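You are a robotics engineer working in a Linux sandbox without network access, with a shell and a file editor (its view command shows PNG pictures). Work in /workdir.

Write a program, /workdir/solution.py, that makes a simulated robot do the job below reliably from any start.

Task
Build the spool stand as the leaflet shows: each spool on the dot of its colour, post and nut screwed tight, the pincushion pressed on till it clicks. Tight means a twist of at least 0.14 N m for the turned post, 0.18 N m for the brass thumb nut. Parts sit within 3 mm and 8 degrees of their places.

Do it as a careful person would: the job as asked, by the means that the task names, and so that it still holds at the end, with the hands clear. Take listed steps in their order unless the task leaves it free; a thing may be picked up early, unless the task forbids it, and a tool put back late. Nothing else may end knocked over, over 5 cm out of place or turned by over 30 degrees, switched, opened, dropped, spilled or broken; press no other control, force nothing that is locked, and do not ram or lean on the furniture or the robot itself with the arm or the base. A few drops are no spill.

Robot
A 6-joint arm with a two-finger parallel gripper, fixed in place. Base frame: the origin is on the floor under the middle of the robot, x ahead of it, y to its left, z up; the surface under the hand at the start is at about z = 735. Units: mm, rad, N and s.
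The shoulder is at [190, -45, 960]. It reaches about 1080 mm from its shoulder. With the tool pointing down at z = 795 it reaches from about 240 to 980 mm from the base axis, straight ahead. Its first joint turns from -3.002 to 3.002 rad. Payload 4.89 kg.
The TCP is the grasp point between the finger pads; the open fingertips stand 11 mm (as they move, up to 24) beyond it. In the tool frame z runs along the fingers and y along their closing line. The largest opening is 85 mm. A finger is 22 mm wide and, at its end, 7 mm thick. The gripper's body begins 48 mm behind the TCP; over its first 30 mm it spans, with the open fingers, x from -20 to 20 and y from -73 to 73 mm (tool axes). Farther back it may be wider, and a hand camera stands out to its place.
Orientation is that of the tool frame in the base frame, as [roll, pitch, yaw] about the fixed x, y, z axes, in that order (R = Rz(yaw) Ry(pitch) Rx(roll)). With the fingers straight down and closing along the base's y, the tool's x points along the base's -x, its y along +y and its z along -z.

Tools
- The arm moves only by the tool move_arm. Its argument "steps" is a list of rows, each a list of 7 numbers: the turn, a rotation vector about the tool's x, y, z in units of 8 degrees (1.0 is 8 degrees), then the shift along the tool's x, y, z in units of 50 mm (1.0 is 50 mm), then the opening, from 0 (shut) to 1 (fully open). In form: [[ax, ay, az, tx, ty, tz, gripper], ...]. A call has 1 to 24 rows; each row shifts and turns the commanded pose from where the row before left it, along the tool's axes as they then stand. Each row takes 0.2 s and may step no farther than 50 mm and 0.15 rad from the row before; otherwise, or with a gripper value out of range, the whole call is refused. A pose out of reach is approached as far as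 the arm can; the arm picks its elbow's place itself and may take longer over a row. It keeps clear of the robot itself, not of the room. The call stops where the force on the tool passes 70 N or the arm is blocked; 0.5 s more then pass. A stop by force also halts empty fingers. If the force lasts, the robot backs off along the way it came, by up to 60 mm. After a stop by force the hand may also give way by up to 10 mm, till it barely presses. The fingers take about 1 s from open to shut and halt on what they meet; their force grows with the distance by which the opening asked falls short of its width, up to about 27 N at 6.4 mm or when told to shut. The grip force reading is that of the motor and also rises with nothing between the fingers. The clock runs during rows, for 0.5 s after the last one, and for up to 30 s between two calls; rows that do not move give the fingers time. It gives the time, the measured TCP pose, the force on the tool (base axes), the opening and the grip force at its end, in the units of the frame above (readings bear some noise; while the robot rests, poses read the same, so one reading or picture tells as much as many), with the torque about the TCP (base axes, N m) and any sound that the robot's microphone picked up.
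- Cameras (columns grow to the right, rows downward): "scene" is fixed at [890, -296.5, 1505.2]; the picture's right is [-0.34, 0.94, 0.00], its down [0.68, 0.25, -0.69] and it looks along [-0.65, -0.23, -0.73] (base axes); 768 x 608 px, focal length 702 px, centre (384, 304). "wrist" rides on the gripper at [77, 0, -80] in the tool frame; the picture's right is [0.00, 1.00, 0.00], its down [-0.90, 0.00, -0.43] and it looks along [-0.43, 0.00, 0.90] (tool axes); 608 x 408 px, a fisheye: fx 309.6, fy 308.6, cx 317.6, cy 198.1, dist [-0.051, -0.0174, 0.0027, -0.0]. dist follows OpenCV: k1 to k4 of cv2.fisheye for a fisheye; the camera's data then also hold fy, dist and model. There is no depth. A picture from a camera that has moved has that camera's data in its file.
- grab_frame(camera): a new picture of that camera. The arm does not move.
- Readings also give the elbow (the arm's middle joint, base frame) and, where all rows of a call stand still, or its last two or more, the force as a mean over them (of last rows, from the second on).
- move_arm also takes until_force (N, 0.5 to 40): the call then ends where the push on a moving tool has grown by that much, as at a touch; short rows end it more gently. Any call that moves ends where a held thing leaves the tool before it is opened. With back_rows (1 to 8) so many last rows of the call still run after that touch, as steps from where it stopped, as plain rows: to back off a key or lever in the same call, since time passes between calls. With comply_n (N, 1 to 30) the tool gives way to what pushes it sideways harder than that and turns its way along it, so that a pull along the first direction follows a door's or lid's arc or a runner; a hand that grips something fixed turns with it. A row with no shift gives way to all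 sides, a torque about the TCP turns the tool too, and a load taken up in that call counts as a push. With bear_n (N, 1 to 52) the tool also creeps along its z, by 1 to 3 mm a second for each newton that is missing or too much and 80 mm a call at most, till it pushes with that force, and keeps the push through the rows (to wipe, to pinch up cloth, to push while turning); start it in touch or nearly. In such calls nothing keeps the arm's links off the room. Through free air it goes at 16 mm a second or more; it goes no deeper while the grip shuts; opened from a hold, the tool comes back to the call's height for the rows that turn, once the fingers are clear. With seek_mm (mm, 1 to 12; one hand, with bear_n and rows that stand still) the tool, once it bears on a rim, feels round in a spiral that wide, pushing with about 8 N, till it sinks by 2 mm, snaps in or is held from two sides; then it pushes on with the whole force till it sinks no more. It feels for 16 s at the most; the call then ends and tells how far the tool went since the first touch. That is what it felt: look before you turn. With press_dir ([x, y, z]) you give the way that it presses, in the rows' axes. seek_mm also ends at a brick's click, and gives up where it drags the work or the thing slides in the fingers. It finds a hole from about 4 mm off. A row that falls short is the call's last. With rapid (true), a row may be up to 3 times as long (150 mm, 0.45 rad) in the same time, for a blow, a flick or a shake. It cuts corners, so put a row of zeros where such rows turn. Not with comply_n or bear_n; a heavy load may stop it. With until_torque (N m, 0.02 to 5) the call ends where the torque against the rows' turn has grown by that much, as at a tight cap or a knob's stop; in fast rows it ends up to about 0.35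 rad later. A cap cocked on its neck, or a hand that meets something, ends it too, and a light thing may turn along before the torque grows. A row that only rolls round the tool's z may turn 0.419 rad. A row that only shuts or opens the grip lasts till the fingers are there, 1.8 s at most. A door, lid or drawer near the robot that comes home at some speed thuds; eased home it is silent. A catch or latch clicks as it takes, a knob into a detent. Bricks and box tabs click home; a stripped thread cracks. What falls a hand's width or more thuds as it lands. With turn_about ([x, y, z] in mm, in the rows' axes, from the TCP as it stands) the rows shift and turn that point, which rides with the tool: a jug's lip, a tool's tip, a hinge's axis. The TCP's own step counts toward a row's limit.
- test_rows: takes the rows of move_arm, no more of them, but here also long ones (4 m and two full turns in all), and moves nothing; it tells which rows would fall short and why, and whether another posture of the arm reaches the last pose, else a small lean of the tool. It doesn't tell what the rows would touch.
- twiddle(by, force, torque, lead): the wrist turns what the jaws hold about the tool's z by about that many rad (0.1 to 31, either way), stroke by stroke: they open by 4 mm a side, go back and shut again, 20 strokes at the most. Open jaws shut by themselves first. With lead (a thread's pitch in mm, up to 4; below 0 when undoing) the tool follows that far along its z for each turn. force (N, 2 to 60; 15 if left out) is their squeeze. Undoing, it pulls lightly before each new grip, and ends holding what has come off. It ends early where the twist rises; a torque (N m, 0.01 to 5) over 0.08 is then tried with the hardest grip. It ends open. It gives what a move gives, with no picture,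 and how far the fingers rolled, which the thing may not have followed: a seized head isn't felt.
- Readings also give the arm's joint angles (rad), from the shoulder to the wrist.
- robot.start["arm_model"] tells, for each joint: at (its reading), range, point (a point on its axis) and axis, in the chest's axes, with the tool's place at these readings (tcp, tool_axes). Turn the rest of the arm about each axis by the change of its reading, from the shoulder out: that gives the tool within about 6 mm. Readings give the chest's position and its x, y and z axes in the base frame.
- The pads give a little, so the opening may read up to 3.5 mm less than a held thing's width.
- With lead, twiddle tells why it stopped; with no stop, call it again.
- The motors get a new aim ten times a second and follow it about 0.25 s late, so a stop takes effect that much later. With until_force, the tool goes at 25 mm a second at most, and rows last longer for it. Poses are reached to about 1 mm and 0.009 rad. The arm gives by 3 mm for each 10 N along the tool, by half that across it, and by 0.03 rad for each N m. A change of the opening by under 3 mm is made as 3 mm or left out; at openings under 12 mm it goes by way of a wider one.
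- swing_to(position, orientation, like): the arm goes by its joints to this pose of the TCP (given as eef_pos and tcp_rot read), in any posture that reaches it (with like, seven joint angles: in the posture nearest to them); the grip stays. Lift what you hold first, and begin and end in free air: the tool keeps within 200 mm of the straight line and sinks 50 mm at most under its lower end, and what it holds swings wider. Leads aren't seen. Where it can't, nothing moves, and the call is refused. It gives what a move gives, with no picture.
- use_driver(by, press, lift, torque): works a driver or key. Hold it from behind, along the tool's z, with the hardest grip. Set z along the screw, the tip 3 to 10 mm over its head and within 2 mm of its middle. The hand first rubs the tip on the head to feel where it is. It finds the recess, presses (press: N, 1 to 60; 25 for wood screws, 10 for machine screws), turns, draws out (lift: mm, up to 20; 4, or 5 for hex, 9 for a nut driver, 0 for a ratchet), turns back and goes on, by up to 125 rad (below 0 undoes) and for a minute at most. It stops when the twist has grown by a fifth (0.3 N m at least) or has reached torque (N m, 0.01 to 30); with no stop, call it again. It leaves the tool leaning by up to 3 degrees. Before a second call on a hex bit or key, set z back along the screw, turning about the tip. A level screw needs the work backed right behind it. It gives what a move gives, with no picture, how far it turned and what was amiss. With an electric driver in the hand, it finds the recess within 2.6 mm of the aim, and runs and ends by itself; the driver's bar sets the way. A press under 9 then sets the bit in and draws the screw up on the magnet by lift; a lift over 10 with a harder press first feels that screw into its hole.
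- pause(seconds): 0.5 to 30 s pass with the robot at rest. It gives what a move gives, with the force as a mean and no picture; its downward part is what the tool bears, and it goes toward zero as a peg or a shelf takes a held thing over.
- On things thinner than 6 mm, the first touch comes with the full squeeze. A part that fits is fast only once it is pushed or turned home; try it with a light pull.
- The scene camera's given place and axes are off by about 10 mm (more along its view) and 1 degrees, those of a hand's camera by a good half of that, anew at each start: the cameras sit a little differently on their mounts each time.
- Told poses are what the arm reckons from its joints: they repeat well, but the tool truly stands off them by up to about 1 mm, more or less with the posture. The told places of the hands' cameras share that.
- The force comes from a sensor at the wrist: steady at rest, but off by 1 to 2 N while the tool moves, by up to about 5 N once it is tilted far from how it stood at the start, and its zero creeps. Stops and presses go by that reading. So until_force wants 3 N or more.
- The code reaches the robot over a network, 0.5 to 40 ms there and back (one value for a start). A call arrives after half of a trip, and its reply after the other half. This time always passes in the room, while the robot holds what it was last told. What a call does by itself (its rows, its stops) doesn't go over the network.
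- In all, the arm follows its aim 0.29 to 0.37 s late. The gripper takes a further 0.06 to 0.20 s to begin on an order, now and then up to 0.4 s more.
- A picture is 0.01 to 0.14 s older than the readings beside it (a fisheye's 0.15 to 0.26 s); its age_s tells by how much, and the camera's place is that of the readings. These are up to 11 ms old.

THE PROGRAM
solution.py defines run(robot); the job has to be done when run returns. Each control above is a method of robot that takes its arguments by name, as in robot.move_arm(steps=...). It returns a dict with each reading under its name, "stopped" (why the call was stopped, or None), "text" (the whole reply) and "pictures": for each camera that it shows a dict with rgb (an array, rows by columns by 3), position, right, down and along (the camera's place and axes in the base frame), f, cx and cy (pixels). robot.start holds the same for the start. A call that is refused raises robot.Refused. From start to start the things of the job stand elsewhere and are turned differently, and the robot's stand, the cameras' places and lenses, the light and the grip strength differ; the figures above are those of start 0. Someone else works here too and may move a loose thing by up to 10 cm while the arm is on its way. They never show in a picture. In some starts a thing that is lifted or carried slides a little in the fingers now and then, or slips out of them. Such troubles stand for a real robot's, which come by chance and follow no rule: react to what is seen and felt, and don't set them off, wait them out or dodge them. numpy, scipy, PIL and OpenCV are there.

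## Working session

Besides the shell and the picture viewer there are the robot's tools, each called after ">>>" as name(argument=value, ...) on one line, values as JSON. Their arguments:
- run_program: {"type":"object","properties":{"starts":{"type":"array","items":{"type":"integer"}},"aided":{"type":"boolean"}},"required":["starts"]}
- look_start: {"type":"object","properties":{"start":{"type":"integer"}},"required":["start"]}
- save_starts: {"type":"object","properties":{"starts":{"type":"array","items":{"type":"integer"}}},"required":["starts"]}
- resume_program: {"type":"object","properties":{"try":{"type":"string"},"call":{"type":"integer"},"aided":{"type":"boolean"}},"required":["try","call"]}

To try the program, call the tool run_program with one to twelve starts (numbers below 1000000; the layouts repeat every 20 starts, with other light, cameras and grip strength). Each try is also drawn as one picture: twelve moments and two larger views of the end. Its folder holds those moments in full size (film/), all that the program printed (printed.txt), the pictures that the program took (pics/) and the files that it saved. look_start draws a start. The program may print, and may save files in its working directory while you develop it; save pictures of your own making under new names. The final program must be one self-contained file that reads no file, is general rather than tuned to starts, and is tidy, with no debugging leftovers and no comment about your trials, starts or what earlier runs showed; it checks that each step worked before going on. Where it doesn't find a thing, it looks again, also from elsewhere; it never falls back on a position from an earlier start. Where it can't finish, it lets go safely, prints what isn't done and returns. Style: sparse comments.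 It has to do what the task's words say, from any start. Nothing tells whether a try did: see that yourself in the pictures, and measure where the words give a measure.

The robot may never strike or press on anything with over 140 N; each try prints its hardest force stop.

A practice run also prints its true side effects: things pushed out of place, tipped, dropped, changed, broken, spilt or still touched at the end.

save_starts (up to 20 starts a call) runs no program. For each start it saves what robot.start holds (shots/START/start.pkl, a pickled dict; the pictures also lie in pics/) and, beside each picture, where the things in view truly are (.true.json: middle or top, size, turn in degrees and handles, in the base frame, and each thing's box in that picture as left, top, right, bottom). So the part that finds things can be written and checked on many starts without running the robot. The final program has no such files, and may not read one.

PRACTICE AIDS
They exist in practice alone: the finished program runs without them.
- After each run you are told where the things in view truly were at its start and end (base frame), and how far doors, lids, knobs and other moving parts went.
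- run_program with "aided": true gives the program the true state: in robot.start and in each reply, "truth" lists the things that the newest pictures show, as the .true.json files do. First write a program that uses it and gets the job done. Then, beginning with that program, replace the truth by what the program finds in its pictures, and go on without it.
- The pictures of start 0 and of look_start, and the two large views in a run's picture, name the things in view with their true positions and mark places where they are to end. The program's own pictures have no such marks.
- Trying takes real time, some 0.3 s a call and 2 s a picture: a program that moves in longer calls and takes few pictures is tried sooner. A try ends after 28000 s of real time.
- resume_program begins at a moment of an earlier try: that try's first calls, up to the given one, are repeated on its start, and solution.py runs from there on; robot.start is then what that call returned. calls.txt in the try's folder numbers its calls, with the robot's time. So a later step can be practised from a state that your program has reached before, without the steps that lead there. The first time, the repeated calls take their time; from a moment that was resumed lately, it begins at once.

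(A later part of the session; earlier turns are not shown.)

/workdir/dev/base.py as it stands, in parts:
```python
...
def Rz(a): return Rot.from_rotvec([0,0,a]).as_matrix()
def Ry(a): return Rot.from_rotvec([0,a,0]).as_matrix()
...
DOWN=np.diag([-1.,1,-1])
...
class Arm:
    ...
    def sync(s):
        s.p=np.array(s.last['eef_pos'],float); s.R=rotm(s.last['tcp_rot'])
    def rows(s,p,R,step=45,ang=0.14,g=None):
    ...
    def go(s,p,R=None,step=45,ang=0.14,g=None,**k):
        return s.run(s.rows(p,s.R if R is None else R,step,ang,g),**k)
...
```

View /workdir/dev/a.png

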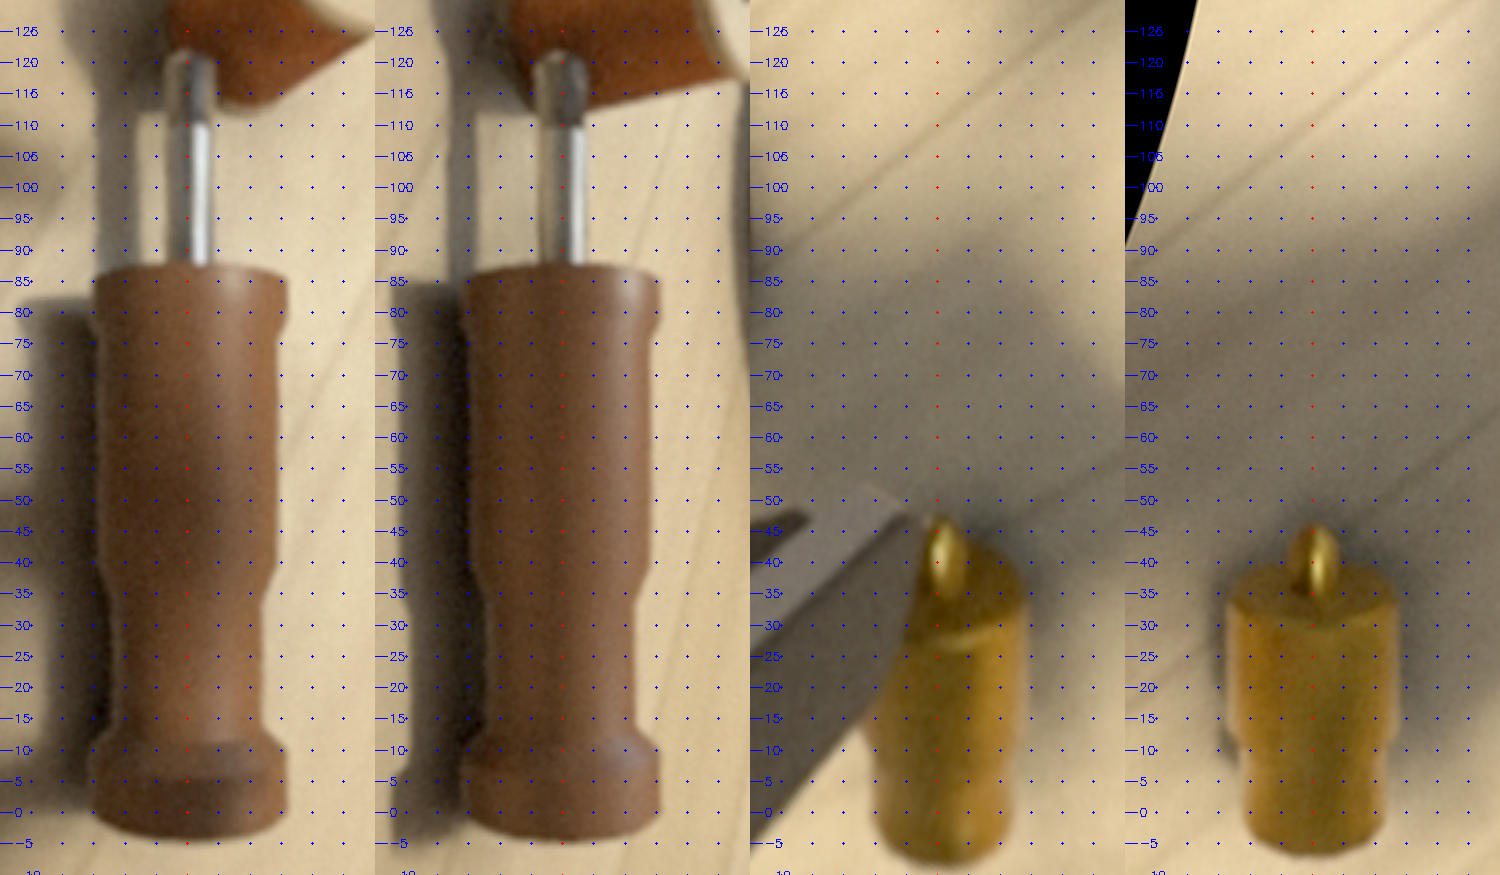

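View /workdir/dev/b.png

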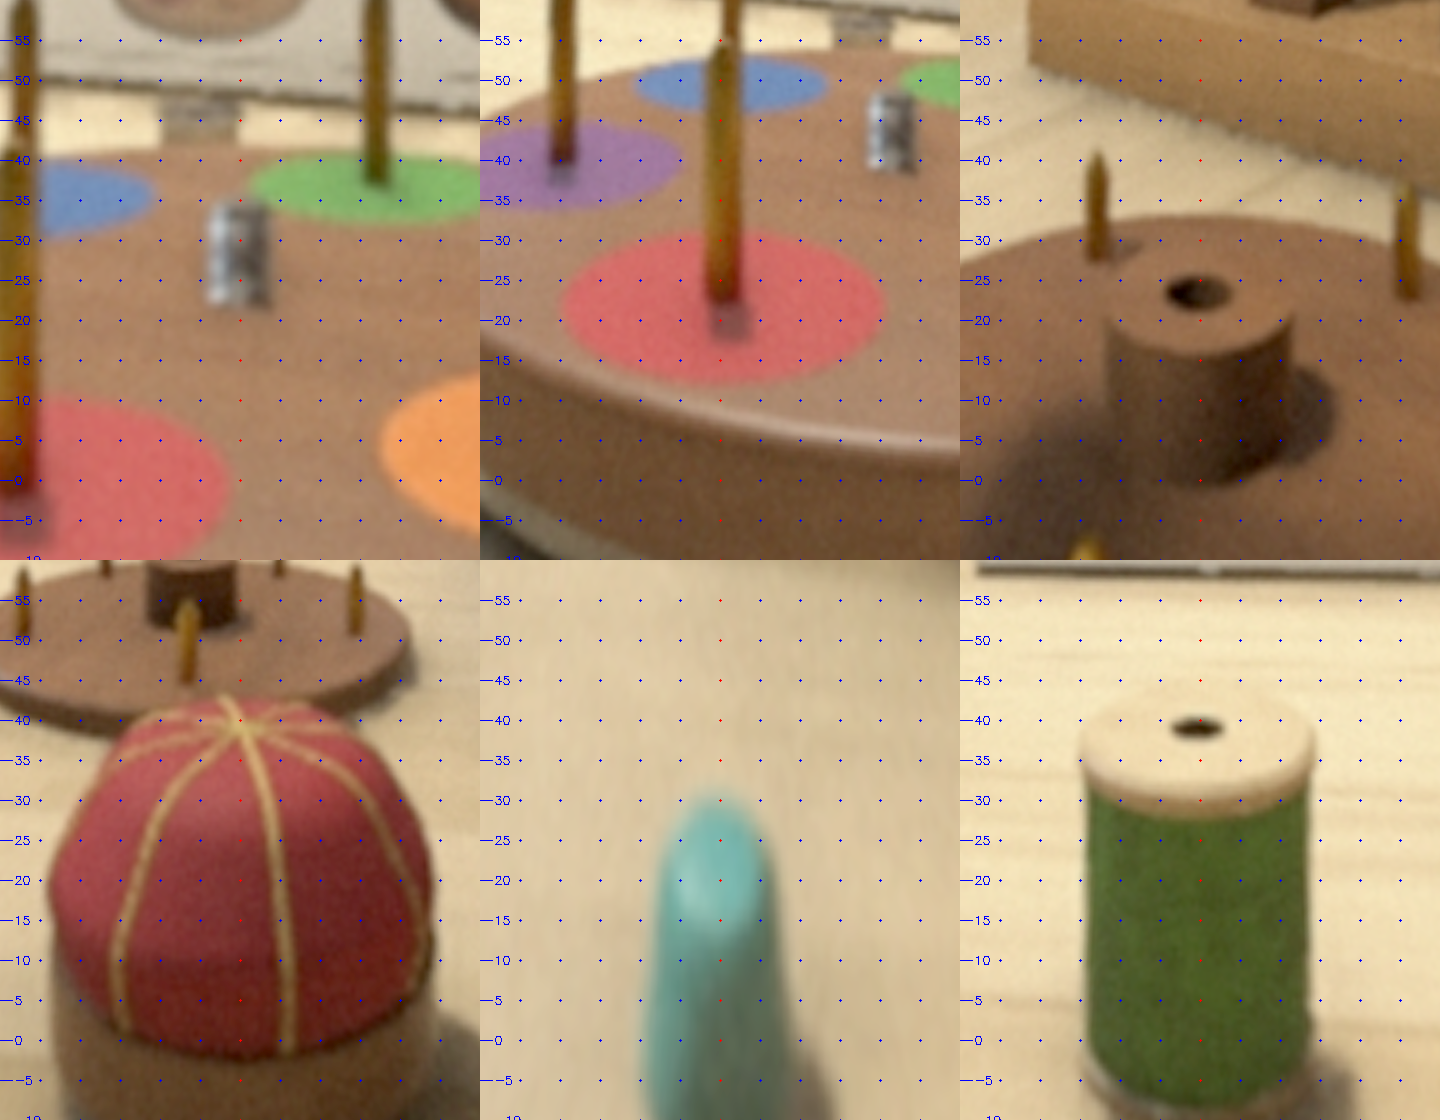

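```bash
cd /workdir; cat >> dev/base.py <<'E'
class Kin:
    def __init__(s,start):
        m=start['arm_model'];A=np.array(start['chest axes']).T;c=np.array(start['chest position'])
        use=[i for i,r in enumerate(m['range']) if r[1]>r[0]];s.use=use
        s.at=np.array(m['at'])[use];s.lim=np.array(m['range'])[use]
        s.pt=np.array(m['point'])[use]@A.T+c;s.ax=np.array(m['axis'])[use]@A.T
        s.tcp=A@m['tcp']+c;s.R=A@np.array(m['tool_axes']).T
    def fk(s,q):
        R=np.eye(3);t=np.zeros(3);P=[];X=[]
        for p,a,d in zip(s.pt,s.ax,q-s.at):
            P.append(R@p+t);X.append(R@a)
            Q=cv2.Rodrigues(a*d)[0];t=t+R@(p-Q@p);R=R@Q
        return R@s.tcp+t,R@s.R,np.array(P),np.array(X)
    def ik(s,p,R,q):
        for _ in range(30):
            p0,R0,P,X=s.fk(q)
            e=np.r_[p-p0,200*cv2.Rodrigues(R@R0.T)[0].ravel()]
            if e@e<1: return q
            J=np.c_[np.cross(X,p0-P),200*X].T
            d=np.linalg.solve(J.T@J+25*np.eye(6),J.T@e)
            q=q+d*min(1,.4/np.abs(d).max())
def tilted(az,tilt,side):
    """tool leaning with its body toward azimuth az; side +1: camera on the upper side"""
    R=Rz(az)@Ry(tilt)@DOWN
    return R if side>0 else R@Rz(np.pi)
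E
python3 - <<'E'
import sys;sys.path.insert(0,'dev')
from base import *
np.set_printoptions(suppress=True,precision=2,linewidth=200)
d=pickle.load(open('shots/1/start.pkl','rb'));K=Kin(d)
print(K.fk(np.array([-1.119, 0.737, 1.318, 2.051, 1.573, -0.124]))[:2])
for F in ([450,-585,816],[300,-485,816]):
  for az in range(-180,180,30):
    for side in (1,):
        q=K.ik(np.array(F)+[0,0,100],tilted(np.radians(az),0,side),K.at)
        q[5]=(q[5]+np.pi)%(2*np.pi)-np.pi
        for t in np.linspace(0,np.radians(80),9):
            q=K.ik(np.array(F),tilted(np.radians(az),t,side),q) if q is not None else None
        print(az,side,q,None if q is None else K.fk(q)[2][3:].round().tolist())
E
```

```text
(array([ 499.55, -600.06,  849.88]), array([[-0.54,  0.84, -0.  ],
       [ 0.84,  0.54,  0.  ],
       [ 0.  , -0.  , -1.  ]]))
-180 1 [-1.54  0.95  1.81  2.93  0.18  1.74] [[82.0, -490.0, 841.0], [209.0, -486.0, 841.0], [310.0, -585.0, 841.0]]
-150 1 [-1.5   1.02  1.19  1.01  0.48  0.34] [[114.0, -676.0, 951.0], [241.0, -667.0, 951.0], [329.0, -655.0, 841.0]]
-120 1 [-1.4   1.4   0.37  0.43  0.89  0.14] [[202.0, -790.0, 955.0], [327.0, -769.0, 955.0], [380.0, -706.0, 841.0]]
-90 1 None None
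-60 1 None None
-30 1 None None
0 1 None None
30 1 [-0.84  1.05  1.18  1.36  2.87 -0.69] [[518.0, -502.0, 934.0], [613.0, -417.0, 934.0], [571.0, -515.0, 841.0]]
60 1 [-0.85  1.19  1.48  3.74  2.77 -2.67] [[442.0, -426.0, 770.0], [538.0, -342.0, 770.0], [520.0, -464.0, 841.0]]
90 1 [-0.99  1.13  1.75  4.25  2.15 -3.03] [[333.0, -399.0, 760.0], [439.0, -329.0, 760.0], [450.0, -445.0, 841.0]]
120 1 [-1.24  1.11  1.91  4.41  1.38  3.11] [[205.0, -403.0, 760.0], [325.0, -362.0, 760.0], [380.0, -464.0, 841.0]]
150 1 [-1.47  1.11  1.84  4.24  0.65  2.91] [[114.0, -451.0, 762.0], [241.0, -437.0, 762.0], [329.0, -515.0, 841.0]]
-180 1 [-1.85  0.64  2.09  1.73  0.33  0.55] [[-46.0, -398.0, 942.0], [76.0, -433.0, 942.0], [160.0, -485.0, 841.0]]
-150 1 [-1.74  0.81  1.62  1.13  0.71  0.21] [[-27.0, -557.0, 954.0], [98.0, -578.0, 954.0], [179.0, -555.0, 841.0]]
-120 1 [-1.59  0.99  1.22  0.84  1.07  0.1 ] [[54.0, -669.0, 956.0], [181.0, -672.0, 956.0], [230.0, -606.0, 841.0]]
-90 1 [-1.43  1.14  0.92  0.66  1.43  0.03] [[172.0, -724.0, 956.0], [297.0, -706.0, 956.0], [300.0, -625.0, 841.0]]
-60 1 [-1.26  1.18  0.82  0.61  1.78 -0.04] [[293.0, -713.0, 956.0], [414.0, -675.0, 956.0], [370.0, -606.0, 841.0]]
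-30 1 [-1.11  1.1   0.99  0.73  2.15 -0.12] [[383.0, -642.0, 956.0], [497.0, -586.0, 956.0], [421.0, -555.0, 841.0]]
0 1 [-0.99  0.94  1.35  1.03  2.54 -0.26] [[415.0, -529.0, 953.0], [522.0, -459.0, 953.0], [440.0, -485.0, 841.0]]
30 1 [-0.92  0.78  1.88  2.04  2.93 -0.94] [[356.0, -378.0, 916.0], [457.0, -301.0, 916.0], [421.0, -415.0, 841.0]]
60 1 [-0.96  1.09  2.    4.27  2.68 -2.79] [[293.0, -320.0, 766.0], [397.0, -247.0, 766.0], [370.0, -364.0, 841.0]]
90 1 [-1.2   1.13  2.23  4.75  1.94 -3.07] [[175.0, -275.0, 760.0], [293.0, -229.0, 760.0], [300.0, -345.0, 841.0]]
120 1 [-1.62  1.17  2.34  4.87  1.01  3.03] [[55.0, -252.0, 760.0], [182.0, -258.0, 760.0], [230.0, -364.0, 841.0]]
150 1 [-1.85  1.09  2.3   4.32  0.29  2.53] [[-12.0, -274.0, 777.0], [110.0, -309.0, 777.0], [179.0, -415.0, 841.0]]
```

```bash
cd /workdir; cat >> dev/base.py <<'E'
def rep(tag,r):
    ex=[l for l in r['text'].split('\n') if l.split(':')[0] not in ('time_s','eef_pos','tcp_rot','force','torque','gripper_width','grasp_force','joint angles','elbow','chest position','chest axes',"joints allow a turn about the tool's z of")]
    print(tag,r['time_s'],r['eef_pos'],r['tcp_rot'],'F',r['force'],'T',r['torque'],'w',r['gripper_width'],r['grasp_force'],'|',r['stopped'],ex)
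def truth(robot,*names,cam='scene'):
    r=robot.grab_frame(camera=cam)
    for t in r['truth']:
        if any(n in t['name'] for n in names): print('   TRUE',t['name'],t['centre'],t['yaw'],t['tilt'],t['foot_top_z'])
E
cat dev/base.py > solution.py; cat >> solution.py <<'E'
def run(robot):
    a=Arm(robot)
    az=np.radians(30);ax=np.array([np.cos(az),np.sin(az),0])
    G=np.array([294.4,-449.5,750])+ax*(55-60.5)
    R=tilted(az,np.pi/4,1);z=R[:,2]
    p=G-z*(24-7)
    rep('hover',a.go(p+[0,0,120],R,g=45/85))
    rep('down',a.go(p+[0,0,30]))
    robot.grab_frame(camera='wrist')
    rep('down',a.go(p,step=10))
    rep('shut',a.go(p,g=0))
    robot.grab_frame(camera='wrist')
    rep('lift',a.go(p+[0,0,120],step=25))
    truth(robot,'turned',cam='wrist')
    F=np.array([450.46,-585.64,758.3])
    R2=tilted(az+np.pi,np.pi/4,-1)
    p2=F+[0,0,55]-R2[:,2]*17
    rep('over',a.go(p2+[0,0,60],R2))
    rep('over',a.go(p2+[0,0,16]))
    robot.pause(seconds=.5)
    truth(robot,'turned',cam='wrist')
    truth(robot,'turned','foot')
    rep('touch',a.go(p2+[0,0,0],step=1,until_force=4))
    truth(robot,'turned',cam='wrist')
    rep('open',a.go(a.p,g=45/85))
    rep('pause',robot.pause(seconds=1))
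    truth(robot,'turned',cam='wrist')
    rep('back',a.go(a.p-R2[:,2]*60,step=20))
    truth(robot,'turned',cam='wrist')
    rep('up',a.go([*F[:2],930],tilted(az,0,1)))
    truth(robot,'turned','foot')
E
```

```text
(no output)
```

>>> run_program(starts=[1], aided=true)

```text
start 1: the program ran to its end; ended at 21 s after 22 calls; force stops 0; side effects: none; picture: runs/008_start1/film.png
truly, at the start (base frame, mm): red wooden spool middle [657.0, -514.0, 755.0], turned 163.0 degrees; orange wooden spool middle [366.0, -426.0, 755.0], turned 84.0 degrees; yellow wooden spool middle [593.0, -501.0, 755.0], turned 124.0 degrees; green wooden spool middle [618.0, -589.0, 755.0], turned -82.0 degrees; blue wooden spool middle [586.0, -415.0, 755.0], turned -157.0 degrees; purple wooden spool middle [705.0, -590.0, 755.0], turned -29.0 degrees; upper tier middle [194.0, -614.0, 747.0], turned -100.0 degrees; wound steel bobbin middle [474.0, -440.0, 741.0], turned -165.0 degrees; wound steel bobbin middle [709.0, -446.0, 741.0], turned -95.0 degrees; wound steel bobbin middle [416.0, -446.0, 741.0], turned 115.0 degrees; wound steel bobbin middle [518.0, -723.0, 741.0], turned 135.0 degrees; china thimble middle [93.0, -489.0, 747.0], turned -140.0 degrees; turned post middle [294.0, -449.0, 750.0], turned 120.0 degrees; brass thumb nut middle [331.0, -729.0, 749.0], turned 125.0 degrees; pincushion top middle [167.0, -480.0, 754.0], turned -73.0 degrees; stand foot middle [450.0, -585.0, 763.0], turned 180.0 degrees
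truly, at the end (base frame, mm): red wooden spool middle [657.0, -514.0, 755.0], turned 163.0 degrees; orange wooden spool middle [366.0, -426.0, 755.0], turned 84.0 degrees; yellow wooden spool middle [593.0, -501.0, 755.0], turned 124.0 degrees; green wooden spool middle [618.0, -589.0, 755.0], turned -82.0 degrees; blue wooden spool middle [586.0, -415.0, 755.0], turned -157.0 degrees; purple wooden spool middle [705.0, -590.0, 755.0], turned -29.0 degrees; upper tier middle [194.0, -614.0, 747.0], turned -100.0 degrees; wound steel bobbin middle [474.0, -440.0, 741.0], turned -165.0 degrees; wound steel bobbin middle [709.0, -446.0, 741.0], turned -95.0 degrees; wound steel bobbin middle [416.0, -446.0, 741.0], turned 115.0 degrees; wound steel bobbin middle [518.0, -723.0, 741.0], turned 135.0 degrees; china thimble middle [93.0, -489.0, 747.0], turned -140.0 degrees; turned post middle [450.0, -585.0, 825.0], turned 121.0 degrees; brass thumb nut middle [331.0, -729.0, 749.0], turned 125.0 degrees; pincushion top middle [167.0, -480.0, 754.0], turned -73.0 degrees; stand foot middle [450.0, -585.0, 763.0], turned -180.0 degrees
 -0.07, -0.08] w 45.2 0.0 | None []
down 3.1 [300.2, -446.0, 791.7] [-3.14, -0.785, -2.622] F [0.2, -0.8, 2.6] T [0.15, -0.14, -0.04] w 45.2 0.0 | None []
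down 4.4 [300.5, -447.0, 762.1] [-3.14, -0.784, -2.62] F [0.8, -0.2, 2.6] T [0.09, -0.09, -0.02] w 45.2 0.0 | None []
shut 5.8 [300.6, -446.9, 762.3] [-3.14, -0.784, -2.621] F [0.8, -0.2, 3.0] T [0.12, -0.16, -0.01] w 30.0 32.6 | None ['mean force: [0.69, -0.37, 2.73]']
lift 7.5 [300.3, -446.6, 882.2] [3.141, -0.784, -2.62] F [1.0, -1.1, 1.6] T [0.15, 0.0, -0.15] w 30.0 32.2 | None []
   TRUE turned post [294.0, -450.0, 870.0] 120.0 90 [855.0, 885.0]
over 10.6 [439.1, -592.4, 886.0] [-3.14, 0.782, -2.614] F [-2.4, 1.0, -1.2] T [-0.09, -0.31, -0.16] w 30.0 32.3 | None []
over 11.4 [439.2, -591.5, 841.4] [-3.142, 0.78, -2.614] F [-2.4, 0.9, -1.5] T [-0.05, -0.35, -0.14] w 30.0 32.5 | None []
   TRUE turned post [450.0, -585.0, 835.0] 120.0 1 [774.0, 896.0]
   TRUE turned post [450.0, -585.0, 835.0] 120.0 1 [774.0, 896.0]
   TRUE stand foot [450.0, -585.0, 763.0] 180.0 0 [735.0, 791.0]
stopped stopped in row 12: the force on the tool changed by as much as was asked; the commanded pose now lies on the row's line, as far along as the tool got []
touch 15.4 [439.3, -591.5, 831.3] [3.14, 0.78, -2.615] F [-3.5, 0.8, -0.9] T [0.03, -0.36, -0.09] w 30.0 32.8 | stopped in row 12: the force on the tool changed by as much as was asked; the commanded pose now lies on the row's line, as far along as the tool got ["stopped in row 12: the force on the tool changed by as much as was asked; the commanded pose now lies on the row's line, as far along as the tool got"]
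   TRUE turned post [450.0, -585.0, 825.0] 121.0 0 [764.0, 885.0]
open 16.7 [439.3, -591.5, 831.3] [3.14, 0.78, -2.615] F [-2.8, 0.7, -1.0] T [-0.02, -0.41, -0.15] w 44.8 0.1 | None ['mean force: [-2.88, 0.61, -1.11]']
pause 18.2 [439.3, -591.5, 831.3] [3.14, 0.78, -2.615] F [-2.7, 0.7, -1.2] T [-0.02, -0.42, -0.14] w 44.8 0.0 | None ['mean force: [-2.67, 0.63, -1.12]']
   TRUE turned post [450.0, -585.0, 825.0] 121.0 0 [764.0, 885.0]
back 19.5 [402.3, -612.9, 873.8] [3.14, 0.78, -2.617] F [-2.4, 0.5, -1.3] T [0.01, -0.41, -0.14] w 44.8 0.1 | None []
   TRUE turned post [450.0, -585.0, 825.0] 121.0 0 [764.0, 885.0]
up 21.4 [450.5, -585.8, 929.8] [-3.136, 0.0, -2.624] F [-0.2, 0.5, 0.0] T [-0.05, -0.06, -0.01] w 44.8 0.2 | None []
   TRUE turned post [450.0, -585.0, 825.0] 121.0 0 [764.0, 885.0]
   TRUE stand foot [450.0, -585.0, 763.0] -180.0 0 [735.0, 791.0]
```

```bash
cd /workdir; cat dev/base.py > solution.py; cat >> solution.py <<'E'
def run(robot):
    a=Arm(robot);a.g=45/85
    F=np.array([450.46,-585.64,758.3])
    rep('up',a.go([*F[:2],930],Rz(-1)@DOWN))
    rep('down',a.go([*F[:2],850],step=20))
    truth(robot,'turned',cam='wrist')
    for i in range(3):
        r=robot.twiddle(by=31,force=15,torque=0.2,lead=1.25);rep('tw',r);print(list(r.keys()))
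        truth(robot,'turned','foot',cam='wrist')
        truth(robot,'turned','foot')
E
```

```text
(no output)
```

>>> resume_program(try="008_start1", call=22, aided=true)

```text
start 1: the program ran to its end; ended at 151 s after 12 calls; force stops 0; side effects: none; picture: runs/009_start1/film.png
truly, at the start (base frame, mm): red wooden spool middle [657.0, -514.0, 755.0], turned 163.0 degrees; orange wooden spool middle [366.0, -426.0, 755.0], turned 84.0 degrees; yellow wooden spool middle [593.0, -501.0, 755.0], turned 124.0 degrees; green wooden spool middle [618.0, -589.0, 755.0], turned -82.0 degrees; blue wooden spool middle [586.0, -415.0, 755.0], turned -157.0 degrees; purple wooden spool middle [705.0, -590.0, 755.0], turned -29.0 degrees; upper tier middle [194.0, -614.0, 747.0], turned -100.0 degrees; wound steel bobbin middle [474.0, -440.0, 741.0], turned -165.0 degrees; wound steel bobbin middle [709.0, -446.0, 741.0], turned -95.0 degrees; wound steel bobbin middle [416.0, -446.0, 741.0], turned 115.0 degrees; wound steel bobbin middle [518.0, -723.0, 741.0], turned 135.0 degrees; china thimble middle [93.0, -489.0, 747.0], turned -140.0 degrees; turned post middle [294.0, -449.0, 750.0], turned 120.0 degrees; brass thumb nut middle [331.0, -729.0, 749.0], turned 125.0 degrees; pincushion top middle [167.0, -480.0, 754.0], turned -73.0 degrees; stand foot middle [450.0, -585.0, 763.0], turned 180.0 degrees
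truly, at the end (base frame, mm): red wooden spool middle [657.0, -514.0, 755.0], turned 163.0 degrees; orange wooden spool middle [366.0, -426.0, 755.0], turned 84.0 degrees; yellow wooden spool middle [593.0, -501.0, 755.0], turned 124.0 degrees; green wooden spool middle [618.0, -589.0, 755.0], turned -82.0 degrees; blue wooden spool middle [586.0, -415.0, 755.0], turned -157.0 degrees; purple wooden spool middle [705.0, -590.0, 755.0], turned -29.0 degrees; upper tier middle [194.0, -614.0, 747.0], turned -100.0 degrees; wound steel bobbin middle [474.0, -440.0, 741.0], turned -165.0 degrees; wound steel bobbin middle [709.0, -446.0, 741.0], turned -95.0 degrees; wound steel bobbin middle [416.0, -446.0, 741.0], turned 115.0 degrees; wound steel bobbin middle [518.0, -723.0, 741.0], turned 135.0 degrees; china thimble middle [93.0, -489.0, 747.0], turned -140.0 degrees; turned post middle [450.0, -585.0, 820.0], turned 125.0 degrees; brass thumb nut middle [331.0, -729.0, 749.0], turned 125.0 degrees; pincushion top middle [167.0, -480.0, 754.0], turned -73.0 degrees; stand foot middle [450.0, -585.0, 763.0], turned -180.0 degrees
, 2.143] F [0.0, -0.5, 0.4] T [0.06, 0.0, 0.0] w 44.8 0.1 | None []
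down 25.7 [450.3, -586.1, 850.0] [3.138, -0.005, 2.147] F [-0.1, 0.1, 0.9] T [-0.01, -0.03, 0.01] w 44.8 0.1 | None []
   TRUE turned post [450.0, -585.0, 825.0] 121.0 0 [764.0, 885.0]
tw 93.0 [449.9, -585.6, 846.6] [-3.138, 0.005, -0.651] F [-0.2, 0.0, 0.5] T [0.0, -0.03, 0.02] w 44.4 0.0 | None ['mean force: [-0.25, -0.09, 0.36]', 'fingers rolled: 18.5', 'strokes: 7']
['stopped', 'text', 'time_s', 'eef_pos', 'tcp_rot', 'force', 'mean force', 'torque', 'gripper_width', 'grasp_force', 'joint angles', 'elbow', 'chest position', 'chest axes', 'fingers rolled', 'strokes', 'truth', 'pictures']
   TRUE turned post [450.0, -585.0, 821.0] 140.0 0 [760.0, 881.0]
   TRUE stand foot [450.0, -585.0, 763.0] -180.0 0 [735.0, 791.0]
   TRUE turned post [450.0, -585.0, 821.0] 140.0 0 [760.0, 881.0]
   TRUE stand foot [450.0, -585.0, 763.0] -180.0 0 [735.0, 791.0]
tw 138.6 [449.8, -585.7, 846.6] [3.131, 0.0, 2.21] F [-1.0, 0.2, 0.1] T [-0.04, -0.13, 0.01] w 44.8 0.1 | the twist at the wrist rose to the torque asked for ['mean force: [-0.93, -0.06, 0.21]', 'fingers rolled: 6.318', 'strokes: 5', 'stopped: the twist at the wrist rose to the torque asked for']
['stopped', 'text', 'time_s', 'eef_pos', 'tcp_rot', 'force', 'mean force', 'torque', 'gripper_width', 'grasp_force', 'joint angles', 'elbow', 'chest position', 'chest axes', 'fingers rolled', 'strokes', 'truth', 'pictures']
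   TRUE turned post [450.0, -585.0, 820.0] 129.0 0 [759.0, 880.0]
   TRUE stand foot [450.0, -585.0, 763.0] -180.0 0 [735.0, 791.0]
   TRUE turned post [450.0, -585.0, 820.0] 129.0 0 [759.0, 880.0]
   TRUE stand foot [450.0, -585.0, 763.0] -180.0 0 [735.0, 791.0]
tw 151.3 [449.8, -585.7, 846.8] [3.131, 0.0, 2.168] F [-0.9, 0.2, 0.3] T [-0.02, -0.11, 0.0] w 44.8 0.0 | the twist at the wrist rose to the torque asked for ['mean force: [-0.84, 0.24, 0.38]', 'fingers rolled: 0.017', 'strokes: 2', 'stopped: the twist at the wrist rose to the torque asked for']
['stopped', 'text', 'time_s', 'eef_pos', 'tcp_rot', 'force', 'mean force', 'torque', 'gripper_width', 'grasp_force', 'joint angles', 'elbow', 'chest position', 'chest axes', 'fingers rolled', 'strokes', 'truth', 'pictures']
   TRUE turned post [450.0, -585.0, 820.0] 125.0 0 [759.0, 880.0]
   TRUE stand foot [450.0, -585.0, 763.0] -180.0 0 [735.0, 791.0]
   TRUE turned post [450.0, -585.0, 820.0] 125.0 0 [759.0, 880.0]
   TRUE stand foot [450.0, -585.0, 763.0] -180.0 0 [735.0, 791.0]
```

```bash
cd /workdir; cat runs/009_start1/calls.txt | tail -14; cat dev/base.py > solution.py; cat >> solution.py <<'E'
def run(robot):
    a=Arm(robot);a.g=45/85
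    rep('shut',a.go(a.p,g=0))
    for i in range(24):
        a.go(a.p,Rz(-np.radians(2))@a.R)
        r=robot.pause(seconds=.5)
        print(i,r['tcp_rot'][2],r['torque'],r['force'],[l for l in r['text'].split('\n') if 'sound' in l or 'hear' in l],a.last['stopped'],[l for l in a.last['text'].split('\n') if 'sound' in l or 'hear' in l])
        if i%3==2: truth(robot,'turned','foot',cam='wrist')
    rep('open',a.go(a.p,g=.5))
    truth(robot,'turned','foot',cam='wrist')
E
```

```text
21 21.4 s move_arm
22 21.4 s grab_frame
23 24.3 s move_arm
24 25.7 s move_arm
25 25.8 s grab_frame
26 93.0 s twiddle
27 93.0 s grab_frame
28 93.1 s grab_frame
29 138.6 s twiddle
30 138.6 s grab_frame
31 138.7 s grab_frame
32 151.3 s twiddle
33 151.3 s grab_frame
34 151.3 s grab_frame
```

>>> resume_program(try="009_start1", call=31, aided=true)

```text
start 1: the program ran to its end; ended at 187 s after 59 calls; force stops 0; side effects: none; picture: runs/010_start1/film.png
truly, at the start (base frame, mm): red wooden spool middle [657.0, -514.0, 755.0], turned 163.0 degrees; orange wooden spool middle [366.0, -426.0, 755.0], turned 84.0 degrees; yellow wooden spool middle [593.0, -501.0, 755.0], turned 124.0 degrees; green wooden spool middle [618.0, -589.0, 755.0], turned -82.0 degrees; blue wooden spool middle [586.0, -415.0, 755.0], turned -157.0 degrees; purple wooden spool middle [705.0, -590.0, 755.0], turned -29.0 degrees; upper tier middle [194.0, -614.0, 747.0], turned -100.0 degrees; wound steel bobbin middle [474.0, -440.0, 741.0], turned -165.0 degrees; wound steel bobbin middle [709.0, -446.0, 741.0], turned -95.0 degrees; wound steel bobbin middle [416.0, -446.0, 741.0], turned 115.0 degrees; wound steel bobbin middle [518.0, -723.0, 741.0], turned 135.0 degrees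; china thimble middle [93.0, -489.0, 747.0], turned -140.0 degrees; turned post middle [294.0, -449.0, 750.0], turned 120.0 degrees; brass thumb nut middle [331.0, -729.0, 749.0], turned 125.0 degrees; pincushion top middle [167.0, -480.0, 754.0], turned -73.0 degrees; stand foot middle [450.0, -585.0, 763.0], turned 180.0 degrees
truly, at the end (base frame, mm): red wooden spool middle [657.0, -514.0, 755.0], turned 163.0 degrees; orange wooden spool middle [366.0, -426.0, 755.0], turned 84.0 degrees; yellow wooden spool middle [593.0, -501.0, 755.0], turned 124.0 degrees; green wooden spool middle [618.0, -589.0, 755.0], turned -82.0 degrees; blue wooden spool middle [586.0, -415.0, 755.0], turned -157.0 degrees; purple wooden spool middle [705.0, -590.0, 755.0], turned -29.0 degrees; upper tier middle [194.0, -614.0, 747.0], turned -100.0 degrees; wound steel bobbin middle [474.0, -440.0, 741.0], turned -165.0 degrees; wound steel bobbin middle [709.0, -446.0, 741.0], turned -95.0 degrees; wound steel bobbin middle [416.0, -446.0, 741.0], turned 115.0 degrees; wound steel bobbin middle [518.0, -723.0, 741.0], turned 135.0 degrees; china thimble middle [93.0, -489.0, 747.0], turned -140.0 degrees; turned post middle [450.0, -585.0, 820.0], turned 115.0 degrees; brass thumb nut middle [331.0, -729.0, 749.0], turned 125.0 degrees; pincushion top middle [167.0, -480.0, 754.0], turned -73.0 degrees; stand foot middle [450.0, -585.0, 763.0], turned 174.0 degrees
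85.0, 820.0] 123.0 0 [759.0, 880.0]
   TRUE stand foot [450.0, -585.0, 763.0] -180.0 0 [735.0, 791.0]
3 2.079 [0.01, -0.14, 0.22] [-1.2, -0.1, 0.1] [] None []
4 2.044 [-0.1, 0.04, 0.32] [-0.7, 1.7, -0.4] [] None []
5 2.007 [-0.06, -0.03, 0.27] [-1.3, 2.0, 0.5] [] None []
   TRUE turned post [450.0, -585.0, 820.0] 120.0 0 [759.0, 880.0]
   TRUE stand foot [450.0, -585.0, 763.0] -180.0 0 [735.0, 791.0]
6 1.971 [-0.02, -0.01, 0.23] [-0.5, 0.3, 0.4] [] None []
7 1.935 [0.0, -0.04, 0.22] [-0.6, 1.4, 0.3] [] None []
8 1.903 [0.07, -0.09, 0.13] [-1.1, -0.5, -0.1] [] None []
   TRUE turned post [450.0, -585.0, 820.0] 120.0 0 [759.0, 880.0]
   TRUE stand foot [450.0, -585.0, 763.0] 180.0 0 [735.0, 791.0]
9 1.864 [-0.01, -0.05, 0.26] [-0.7, -0.2, 0.5] [] None []
10 1.836 [-0.11, -0.08, 0.33] [-0.6, 0.3, 0.4] [] None []
11 1.808 [-0.02, -0.05, 0.57] [-0.8, -0.2, 0.5] [] None []
   TRUE turned post [450.0, -585.0, 820.0] 120.0 0 [759.0, 880.0]
   TRUE stand foot [450.0, -585.0, 763.0] 180.0 0 [735.0, 791.0]
12 1.77 [-0.03, 0.11, 0.49] [-0.7, -0.5, 0.3] [] None []
13 1.74 [-0.02, -0.15, 0.45] [-1.0, 0.2, 0.3] [] None []
14 1.698 [-0.03, -0.08, 0.57] [-1.1, 0.0, 0.6] [] None []
   TRUE turned post [450.0, -585.0, 820.0] 117.0 0 [759.0, 880.0]
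   TRUE stand foot [450.0, -585.0, 763.0] 176.0 0 [735.0, 791.0]
15 1.667 [0.02, -0.16, 0.49] [-1.0, 0.1, 0.2] [] None []
16 1.634 [0.0, -0.01, 0.52] [-0.6, 1.1, 0.1] [] None []
17 1.59 [0.02, -0.05, 0.4] [-1.4, 3.2, 0.4] [] None []
   TRUE turned post [450.0, -586.0, 820.0] 114.0 0 [759.0, 880.0]
   TRUE stand foot [450.0, -585.0, 763.0] 174.0 0 [735.0, 791.0]
18 1.56 [-0.01, 0.03, 0.47] [-0.3, 1.8, 0.5] [] None []
19 1.525 [0.09, -0.02, 0.4] [-1.5, 2.0, 1.0] [] None []
20 1.487 [-0.02, 0.03, 0.43] [0.2, 1.3, -0.1] [] None []
   TRUE turned post [450.0, -586.0, 820.0] 114.0 0 [759.0, 880.0]
   TRUE stand foot [450.0, -585.0, 763.0] 174.0 0 [735.0, 791.0]
21 1.454 [-0.02, -0.03, 0.33] [-1.0, 0.3, 0.5] [] None []
22 1.419 [-0.02, 0.13, 0.3] [0.3, 2.3, 0.4] [] None []
23 1.381 [-0.06, -0.07, 0.28] [-0.8, -0.4, 0.1] [] None []
   TRUE turned post [450.0, -585.0, 820.0] 114.0 0 [759.0, 880.0]
   TRUE stand foot [450.0, -585.0, 763.0] 174.0 0 [735.0, 791.0]
open 186.6 [449.8, -585.3, 846.4] [3.135, -0.001, 1.372] F [-0.8, 0.1, 0.0] T [-0.01, -0.13, -0.01] w 42.4 0.0 | None ['mean force: [-0.7, 0.15, 0.02]']
   TRUE turned post [450.0, -585.0, 820.0] 115.0 0 [759.0, 880.0]
   TRUE stand foot [450.0, -585.0, 763.0] 174.0 0 [735.0, 791.0]
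```

```bash
cd /workdir; head -6 runs/010_start1/printed.txt; cat dev/base.py > solution.py; cat >> solution.py <<'E'
def run(robot):
    a=Arm(robot);a.g=45/85
    r=robot.twiddle(by=31,force=15,torque=0.28,lead=1.25);rep('tw',r);a.last=r;a.sync()
    truth(robot,'turned','foot',cam='wrist')
    r=robot.twiddle(by=31,force=15,torque=0.28,lead=1.25);rep('tw',r);a.last=r;a.sync()
    truth(robot,'turned','foot',cam='wrist')
    rep('open',a.go(a.p,g=.5))
    a.go(a.p+[0,0,90]);a.go(a.p,Rz(-1.5)@DOWN)
    a.go([450,-585,960])
    F=np.array([450.46,-585.64,758.8])
    names=['red','orange','yellow','green','blue','purple']
    pos=dict(red=(657,-514),orange=(366,-426),yellow=(593,-501),green=(618,-589),blue=(586,-415),purple=(705,-590))
    yaw0=-1.5
    def turn(p,yaw):
        nonlocal yaw0
        a.run(a.rows((a.p+p)/2,Rz((yaw+yaw0)/2)@DOWN)+a.rows(p,Rz(yaw)@DOWN));yaw0=yaw
    for i,n in enumerate(names):
        an=np.pi/2+i*np.pi/3
        pin=F+55*np.array([np.cos(an),np.sin(an),0])
        yaw=(an-np.pi+4.2)%(2*np.pi)-4.2
        yaw=np.clip(yaw,-4.1,1.75)
        s=np.array([pos[n][0]+.45,pos[n][1]-.6,735])
        py=-1.5 if n!='orange' else -2.5
        a.go([*a.p[:2],950],g=42/85)
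        turn(np.r_[s[:2],950],py)
        a.go(s+[0,0,60]);a.go(s+[0,0,40],step=10)
        rep(n+' shut',a.go(a.p,g=0))
        a.go([*a.p[:2],950])
        rep('carry',a.last)
        off=np.array([np.cos(i),np.sin(i),0])*i*.5
        turn(np.r_[pin[:2],950]+off,yaw)
        a.go(pin+off+[0,0,40+38])
        robot.pause(seconds=.5)
        truth(robot,n,cam='wrist')
        print('pin',pin,off)
        rep('down',a.go(pin+off+[0,0,38],step=2,until_force=5))
        truth(robot,n,cam='wrist')
        rep('open',a.go(a.p,g=40/85))
        a.go(a.p+[0,0,60])
        truth(robot,n,'foot',cam='wrist')
E
```

```text
shut 140.1 [449.9, -585.7, 846.8] [3.131, 0.0, 2.21] F [-1.0, 0.2, 0.4] T [-0.02, -0.14, -0.01] w 30.0 33.1 | None ['mean force: [-0.94, -0.02, 0.33]']
0 2.18 [-0.04, -0.07, 0.23] [-0.7, 0.2, -0.6] [] None []
1 2.147 [-0.05, -0.08, 0.24] [-0.8, 0.2, 0.0] [] None []
2 2.108 [-0.01, -0.08, 0.21] [-0.8, 0.0, -0.1] [] None []
   TRUE turned post [450.0, -585.0, 820.0] 123.0 0 [759.0, 880.0]
   TRUE stand foot [450.0, -585.0, 763.0] -180.0 0 [735.0, 791.0]
```

>>> resume_program(try="009_start1", call=28, aided=true)

```text
start 1: the program ran to its end; ended at 273 s after 98 calls; force stops 0; side effects: none; picture: runs/011_start1/film.png
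truly, at the start (base frame, mm): red wooden spool middle [657.0, -514.0, 755.0], turned 163.0 degrees; orange wooden spool middle [366.0, -426.0, 755.0], turned 84.0 degrees; yellow wooden spool middle [593.0, -501.0, 755.0], turned 124.0 degrees; green wooden spool middle [618.0, -589.0, 755.0], turned -82.0 degrees; blue wooden spool middle [586.0, -415.0, 755.0], turned -157.0 degrees; purple wooden spool middle [705.0, -590.0, 755.0], turned -29.0 degrees; upper tier middle [194.0, -614.0, 747.0], turned -100.0 degrees; wound steel bobbin middle [474.0, -440.0, 741.0], turned -165.0 degrees; wound steel bobbin middle [709.0, -446.0, 741.0], turned -95.0 degrees; wound steel bobbin middle [416.0, -446.0, 741.0], turned 115.0 degrees; wound steel bobbin middle [518.0, -723.0, 741.0], turned 135.0 degrees; china thimble middle [93.0, -489.0, 747.0], turned -140.0 degrees; turned post middle [294.0, -449.0, 750.0], turned 120.0 degrees; brass thumb nut middle [331.0, -729.0, 749.0], turned 125.0 degrees; pincushion top middle [167.0, -480.0, 754.0], turned -73.0 degrees; stand foot middle [450.0, -585.0, 763.0], turned 180.0 degrees
truly, at the end (base frame, mm): red wooden spool middle [392.0, -428.0, 749.0], turned 172.0 degrees; orange wooden spool middle [385.0, -585.0, 773.0], turned 0.0 degrees; yellow wooden spool middle [417.0, -639.0, 773.0], turned -148.0 degrees; green wooden spool middle [644.0, -714.0, 749.0], turned -167.0 degrees; blue wooden spool middle [511.0, -588.0, 773.0], turned 149.0 degrees; purple wooden spool middle [540.0, -453.0, 749.0], turned -9.0 degrees; upper tier middle [194.0, -614.0, 747.0], turned -100.0 degrees; wound steel bobbin middle [474.0, -440.0, 741.0], turned -165.0 degrees; wound steel bobbin middle [709.0, -446.0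, 741.0], turned -95.0 degrees; wound steel bobbin middle [417.0, -444.0, 741.0], turned 116.0 degrees; wound steel bobbin middle [518.0, -723.0, 741.0], turned 135.0 degrees; china thimble middle [93.0, -489.0, 747.0], turned -140.0 degrees; turned post middle [450.0, -585.0, 820.0], turned 116.0 degrees; brass thumb nut middle [331.0, -729.0, 749.0], turned 125.0 degrees; pincushion top middle [167.0, -480.0, 754.0], turned -73.0 degrees; stand foot middle [450.0, -585.0, 763.0], turned 174.0 degrees
28.4 32.6 | None []
   TRUE blue wooden spool [497.0, -613.0, 818.0] 79.0 1 [798.0, 838.0]
pin [ 498.09139721 -613.14        758.8       ] [-1.30728724 -1.51360499  0.        ]
stopped stopped in row 7: the force on the tool changed by as much as was asked; the commanded pose now lies on the row's line, as far along as the tool got []
down 252.5 [497.2, -613.5, 829.8] [3.134, -0.002, -0.513] F [-0.5, -0.1, 1.4] T [0.02, -0.08, 0.0] w 28.4 32.9 | stopped in row 7: the force on the tool changed by as much as was asked; the commanded pose now lies on the row's line, as far along as the tool got ["stopped in row 7: the force on the tool changed by as much as was asked; the commanded pose now lies on the row's line, as far along as the tool got"]
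   TRUE blue wooden spool [497.0, -613.0, 811.0] 79.0 1 [791.0, 831.0]
open 253.8 [497.2, -613.5, 829.7] [3.134, -0.002, -0.513] F [-0.7, -0.1, 0.9] T [0.02, -0.08, -0.01] w 39.6 0.0 | None ['mean force: [-0.67, -0.05, 0.99]']
   TRUE blue wooden spool [510.0, -588.0, 773.0] 149.0 90 [755.0, 792.0]
   TRUE stand foot [450.0, -585.0, 763.0] 174.0 0 [735.0, 791.0]
purple shut 263.4 [705.6, -592.0, 774.7] [3.141, -0.004, 1.632] F [-0.3, 0.1, 0.6] T [0.0, -0.06, 0.01] w 30.0 33.4 | None ['mean force: [-0.5, 0.09, 0.57]']
carry 264.8 [704.8, -592.4, 949.8] [3.141, -0.004, 1.632] F [-0.5, 0.2, -0.4] T [-0.01, -0.08, 0.0] w 30.0 32.8 | None []
   TRUE purple wooden spool [501.0, -560.0, 817.0] -93.0 0 [797.0, 837.0]
pin [ 498.09139721 -558.14        758.8       ] [ 0.70915546 -2.39731069  0.        ]
stopped stopped in row 6: the force on the tool changed by as much as was asked; the commanded pose now lies on the row's line, as far along as the tool got []
down 271.1 [499.2, -560.8, 830.7] [-3.138, -0.004, 0.517] F [-0.5, -0.3, 0.8] T [0.04, -0.07, 0.01] w 30.0 32.5 | stopped in row 6: the force on the tool changed by as much as was asked; the commanded pose now lies on the row's line, as far along as the tool got ["stopped in row 6: the force on the tool changed by as much as was asked; the commanded pose now lies on the row's line, as far along as the tool got"]
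   TRUE purple wooden spool [501.0, -560.0, 811.0] -93.0 0 [791.0, 831.0]
open 272.4 [499.2, -560.8, 830.6] [-3.138, -0.004, 0.517] F [-0.3, -0.1, 0.8] T [0.02, -0.05, 0.02] w 39.6 0.1 | None ['mean force: [-0.42, -0.08, 0.7]']
   TRUE purple wooden spool [540.0, -453.0, 749.0] -9.0 90 [729.0, 770.0]
   TRUE stand foot [450.0, -585.0, 763.0] 174.0 0 [735.0, 791.0]
```

```bash
cd /workdir; cut -c1-230 runs/011_start1/printed.txt | grep -v '^stopped' | head -48
```

```text
tw 139.6 [449.8, -585.4, 846.6] [3.135, 0.001, 1.81] F [-0.4, -0.1, 0.4] T [0.01, -0.05, -0.01] w 44.8 0.0 | the twist at the wrist rose to the torque asked for ['mean force: [-0.37, 0.02, 0.41]', 'fingers rolled: 6.789', 'strokes
   TRUE turned post [450.0, -585.0, 820.0] 120.0 0 [759.0, 880.0]
   TRUE stand foot [450.0, -585.0, 763.0] 179.0 0 [735.0, 791.0]
tw 152.1 [450.0, -585.5, 846.5] [3.138, 0.0, 1.728] F [-0.9, 0.3, 0.3] T [-0.03, -0.14, -0.01] w 44.0 0.0 | the twist at the wrist rose to the torque asked for ['mean force: [-0.92, 0.03, 0.19]', 'fingers rolled: 0.017', 'strokes:
   TRUE turned post [450.0, -585.0, 820.0] 116.0 0 [759.0, 880.0]
   TRUE stand foot [450.0, -585.0, 763.0] 174.0 0 [735.0, 791.0]
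open 153.0 [450.0, -585.5, 846.5] [3.138, 0.0, 1.728] F [-0.9, 0.0, 0.3] T [0.02, -0.15, 0.0] w 44.0 0.1 | None ['mean force: [-0.97, 0.03, 0.23]']
red shut 163.2 [657.3, -514.7, 775.2] [3.138, 0.0, 1.641] F [-0.9, 0.3, 0.8] T [-0.02, -0.12, 0.02] w 28.4 33.0 | None ['mean force: [-1.02, 0.17, 0.69]']
carry 164.6 [657.1, -514.4, 950.0] [3.138, 0.0, 1.641] F [-0.7, 0.1, -0.5] T [0.0, -0.09, 0.0] w 28.4 33.1 | None []
   TRUE red wooden spool [450.0, -530.0, 816.0] 163.0 0 [796.0, 836.0]
pin [ 450.46 -530.64  758.8 ] [0. 0. 0.]
down 170.4 [450.0, -530.5, 831.5] [-3.14, 0.0, 1.571] F [-0.5, 0.0, 0.5] T [0.02, -0.08, 0.0] w 28.4 33.0 | stopped in row 6: the force on the tool changed by as much as was asked; the commanded pose now lies on the row's line, as
   TRUE red wooden spool [450.0, -530.0, 811.0] 163.0 0 [791.0, 831.0]
open 171.5 [450.0, -530.4, 831.5] [-3.14, 0.0, 1.571] F [-0.6, 0.3, 0.4] T [-0.03, -0.09, 0.0] w 39.6 0.1 | None ['mean force: [-0.6, 0.14, 0.49]']
   TRUE red wooden spool [394.0, -436.0, 756.0] 161.0 88 [738.0, 773.0]
   TRUE stand foot [450.0, -585.0, 763.0] 174.0 0 [735.0, 791.0]
orange shut 179.5 [368.3, -430.1, 786.3] [3.116, -0.003, 0.634] F [-0.2, -3.7, 28.5] T [-0.22, -0.48, -0.15] w 28.4 33.1 | None ['mean force: [0.59, -4.96, 25.81]']
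carry 181.0 [367.2, -425.7, 949.9] [-3.142, 0.0, 0.639] F [-0.6, -0.1, 0.2] T [0.04, -0.07, -0.01] w 28.4 33.4 | None []
   TRUE orange wooden spool [413.0, -563.0, 811.0] -174.0 2 [791.0, 832.0]
pin [ 402.82860279 -558.14        758.8       ] [0.27015115 0.42073549 0.        ]
down 188.3 [404.7, -558.3, 839.6] [3.14, 0.005, 2.617] F [-0.3, -1.1, 2.4] T [0.08, -0.03, -0.01] w 28.4 32.6 | stopped in row 3: the force on the tool changed by as much as was asked; the commanded pose now lies on the row's line
   TRUE orange wooden spool [414.0, -563.0, 811.0] -175.0 1 [790.0, 831.0]
open 189.6 [403.5, -557.9, 839.4] [3.138, 0.005, 2.617] F [-0.3, -0.5, 0.1] T [0.09, -0.05, -0.01] w 40.4 0.0 | None ['mean force: [-0.52, -0.61, 0.73]']
   TRUE orange wooden spool [385.0, -585.0, 773.0] 0.0 90 [753.0, 794.0]
   TRUE stand foot [450.0, -585.0, 763.0] 174.0 0 [735.0, 791.0]
yellow shut 197.7 [592.1, -500.8, 774.8] [3.14, -0.002, 1.639] F [-0.3, 0.2, 0.5] T [-0.03, -0.04, 0.01] w 29.2 32.8 | None ['mean force: [-0.32, 0.15, 0.41]']
carry 199.1 [592.2, -501.1, 950.2] [-3.141, -0.002, 1.639] F [-0.3, -0.2, -0.2] T [0.04, -0.04, -0.01] w 29.2 32.4 | None []
   TRUE yellow wooden spool [401.0, -611.0, 817.0] -119.0 0 [797.0, 837.0]
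pin [ 402.82860279 -613.14        758.8       ] [-0.41614684  0.90929743  0.        ]
down 207.0 [401.0, -611.1, 830.6] [3.138, -0.007, -2.621] F [-0.6, -0.7, 0.9] T [0.1, -0.08, 0.0] w 29.2 32.5 | stopped in row 6: the force on the tool changed by as much as was asked; the commanded pose now lies on the row's line
   TRUE yellow wooden spool [401.0, -611.0, 811.0] -119.0 0 [791.0, 831.0]
open 208.1 [400.9, -611.1, 830.7] [3.14, 0.002, -2.621] F [-0.1, -0.2, 0.5] T [0.03, -0.01, 0.02] w 40.0 0.0 | None ['mean force: [-0.18, -0.25, 0.66]']
   TRUE yellow wooden spool [419.0, -638.0, 774.0] -148.0 90 [754.0, 793.0]
   TRUE stand foot [450.0, -585.0, 763.0] 174.0 0 [735.0, 791.0]
green shut 218.5 [619.1, -589.4, 776.2] [3.138, 0.0, 1.644] F [-0.2, 0.3, 1.2] T [-0.06, -0.04, 0.01] w 28.8 33.0 | None ['mean force: [-0.41, 0.24, 1.19]']
carry 219.8 [618.2, -589.7, 951.7] [3.136, 0.0, 1.644] F [-0.5, 0.4, 0.2] T [-0.04, -0.07, -0.02] w 0.0 10.3 | stopped in row 4: the held thing left the tool; the commanded pose is now the measured one ['heard: thud', 'stopped in 
   TRUE green wooden spool [644.0, -714.0, 749.0] -167.0 90 [731.0, 768.0]
pin [ 450.46 -640.64  758.8 ] [-1.48498874  0.21168001  0.        ]
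down 230.5 [448.4, -640.1, 815.0] [-3.14, 0.003, -1.576] F [-0.3, -0.1, 0.7] T [0.0, -0.05, 0.0] w 0.0 25.6 | stopped in row 14: the force on the tool changed by as much as was asked; the commanded pose now lies on the row's line,
   TRUE green wooden spool [644.0, -714.0, 749.0] -167.0 90 [731.0, 768.0]
open 232.0 [448.4, -640.1, 815.0] [-3.14, 0.003, -1.576] F [-0.8, 0.4, 0.4] T [-0.04, -0.1, 0.0] w 40.0 0.0 | None ['mean force: [-0.55, 0.25, 0.69]']
   TRUE green wooden spool [644.0, -714.0, 749.0] -167.0 90 [731.0, 768.0]
   TRUE stand foot [450.0, -585.0, 763.0] 174.0 0 [735.0, 791.0]
blue shut 243.0 [586.0, -415.1, 773.8] [-3.14, 0.005, 1.647] F [-1.2, -0.4, 0.8] T [0.04, -0.16, 0.0] w 28.4 33.1 | None ['mean force: [-1.14, -0.28, 0.72]']
carry 244.5 [585.4, -413.8, 949.5] [-3.14, 0.005, 1.647] F [-0.7, -0.1, -0.2] T [0.03, -0.09, -0.03] w 28.4 32.6 | None []
   TRUE blue wooden spool [497.0, -613.0, 818.0] 79.0 1 [798.0, 838.0]
pin [ 498.09139721 -613.14        758.8       ] [-1.30728724 -1.51360499  0.        ]
down 252.5 [497.2, -613.5, 829.8] [3.134, -0.002, -0.513] F [-0.5, -0.1, 1.4] T [0.02, -0.08, 0.0] w 28.4 32.9 | stopped in row 7: the force on the tool changed by as much as was asked; the commanded pose now lies on the row's lin
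```

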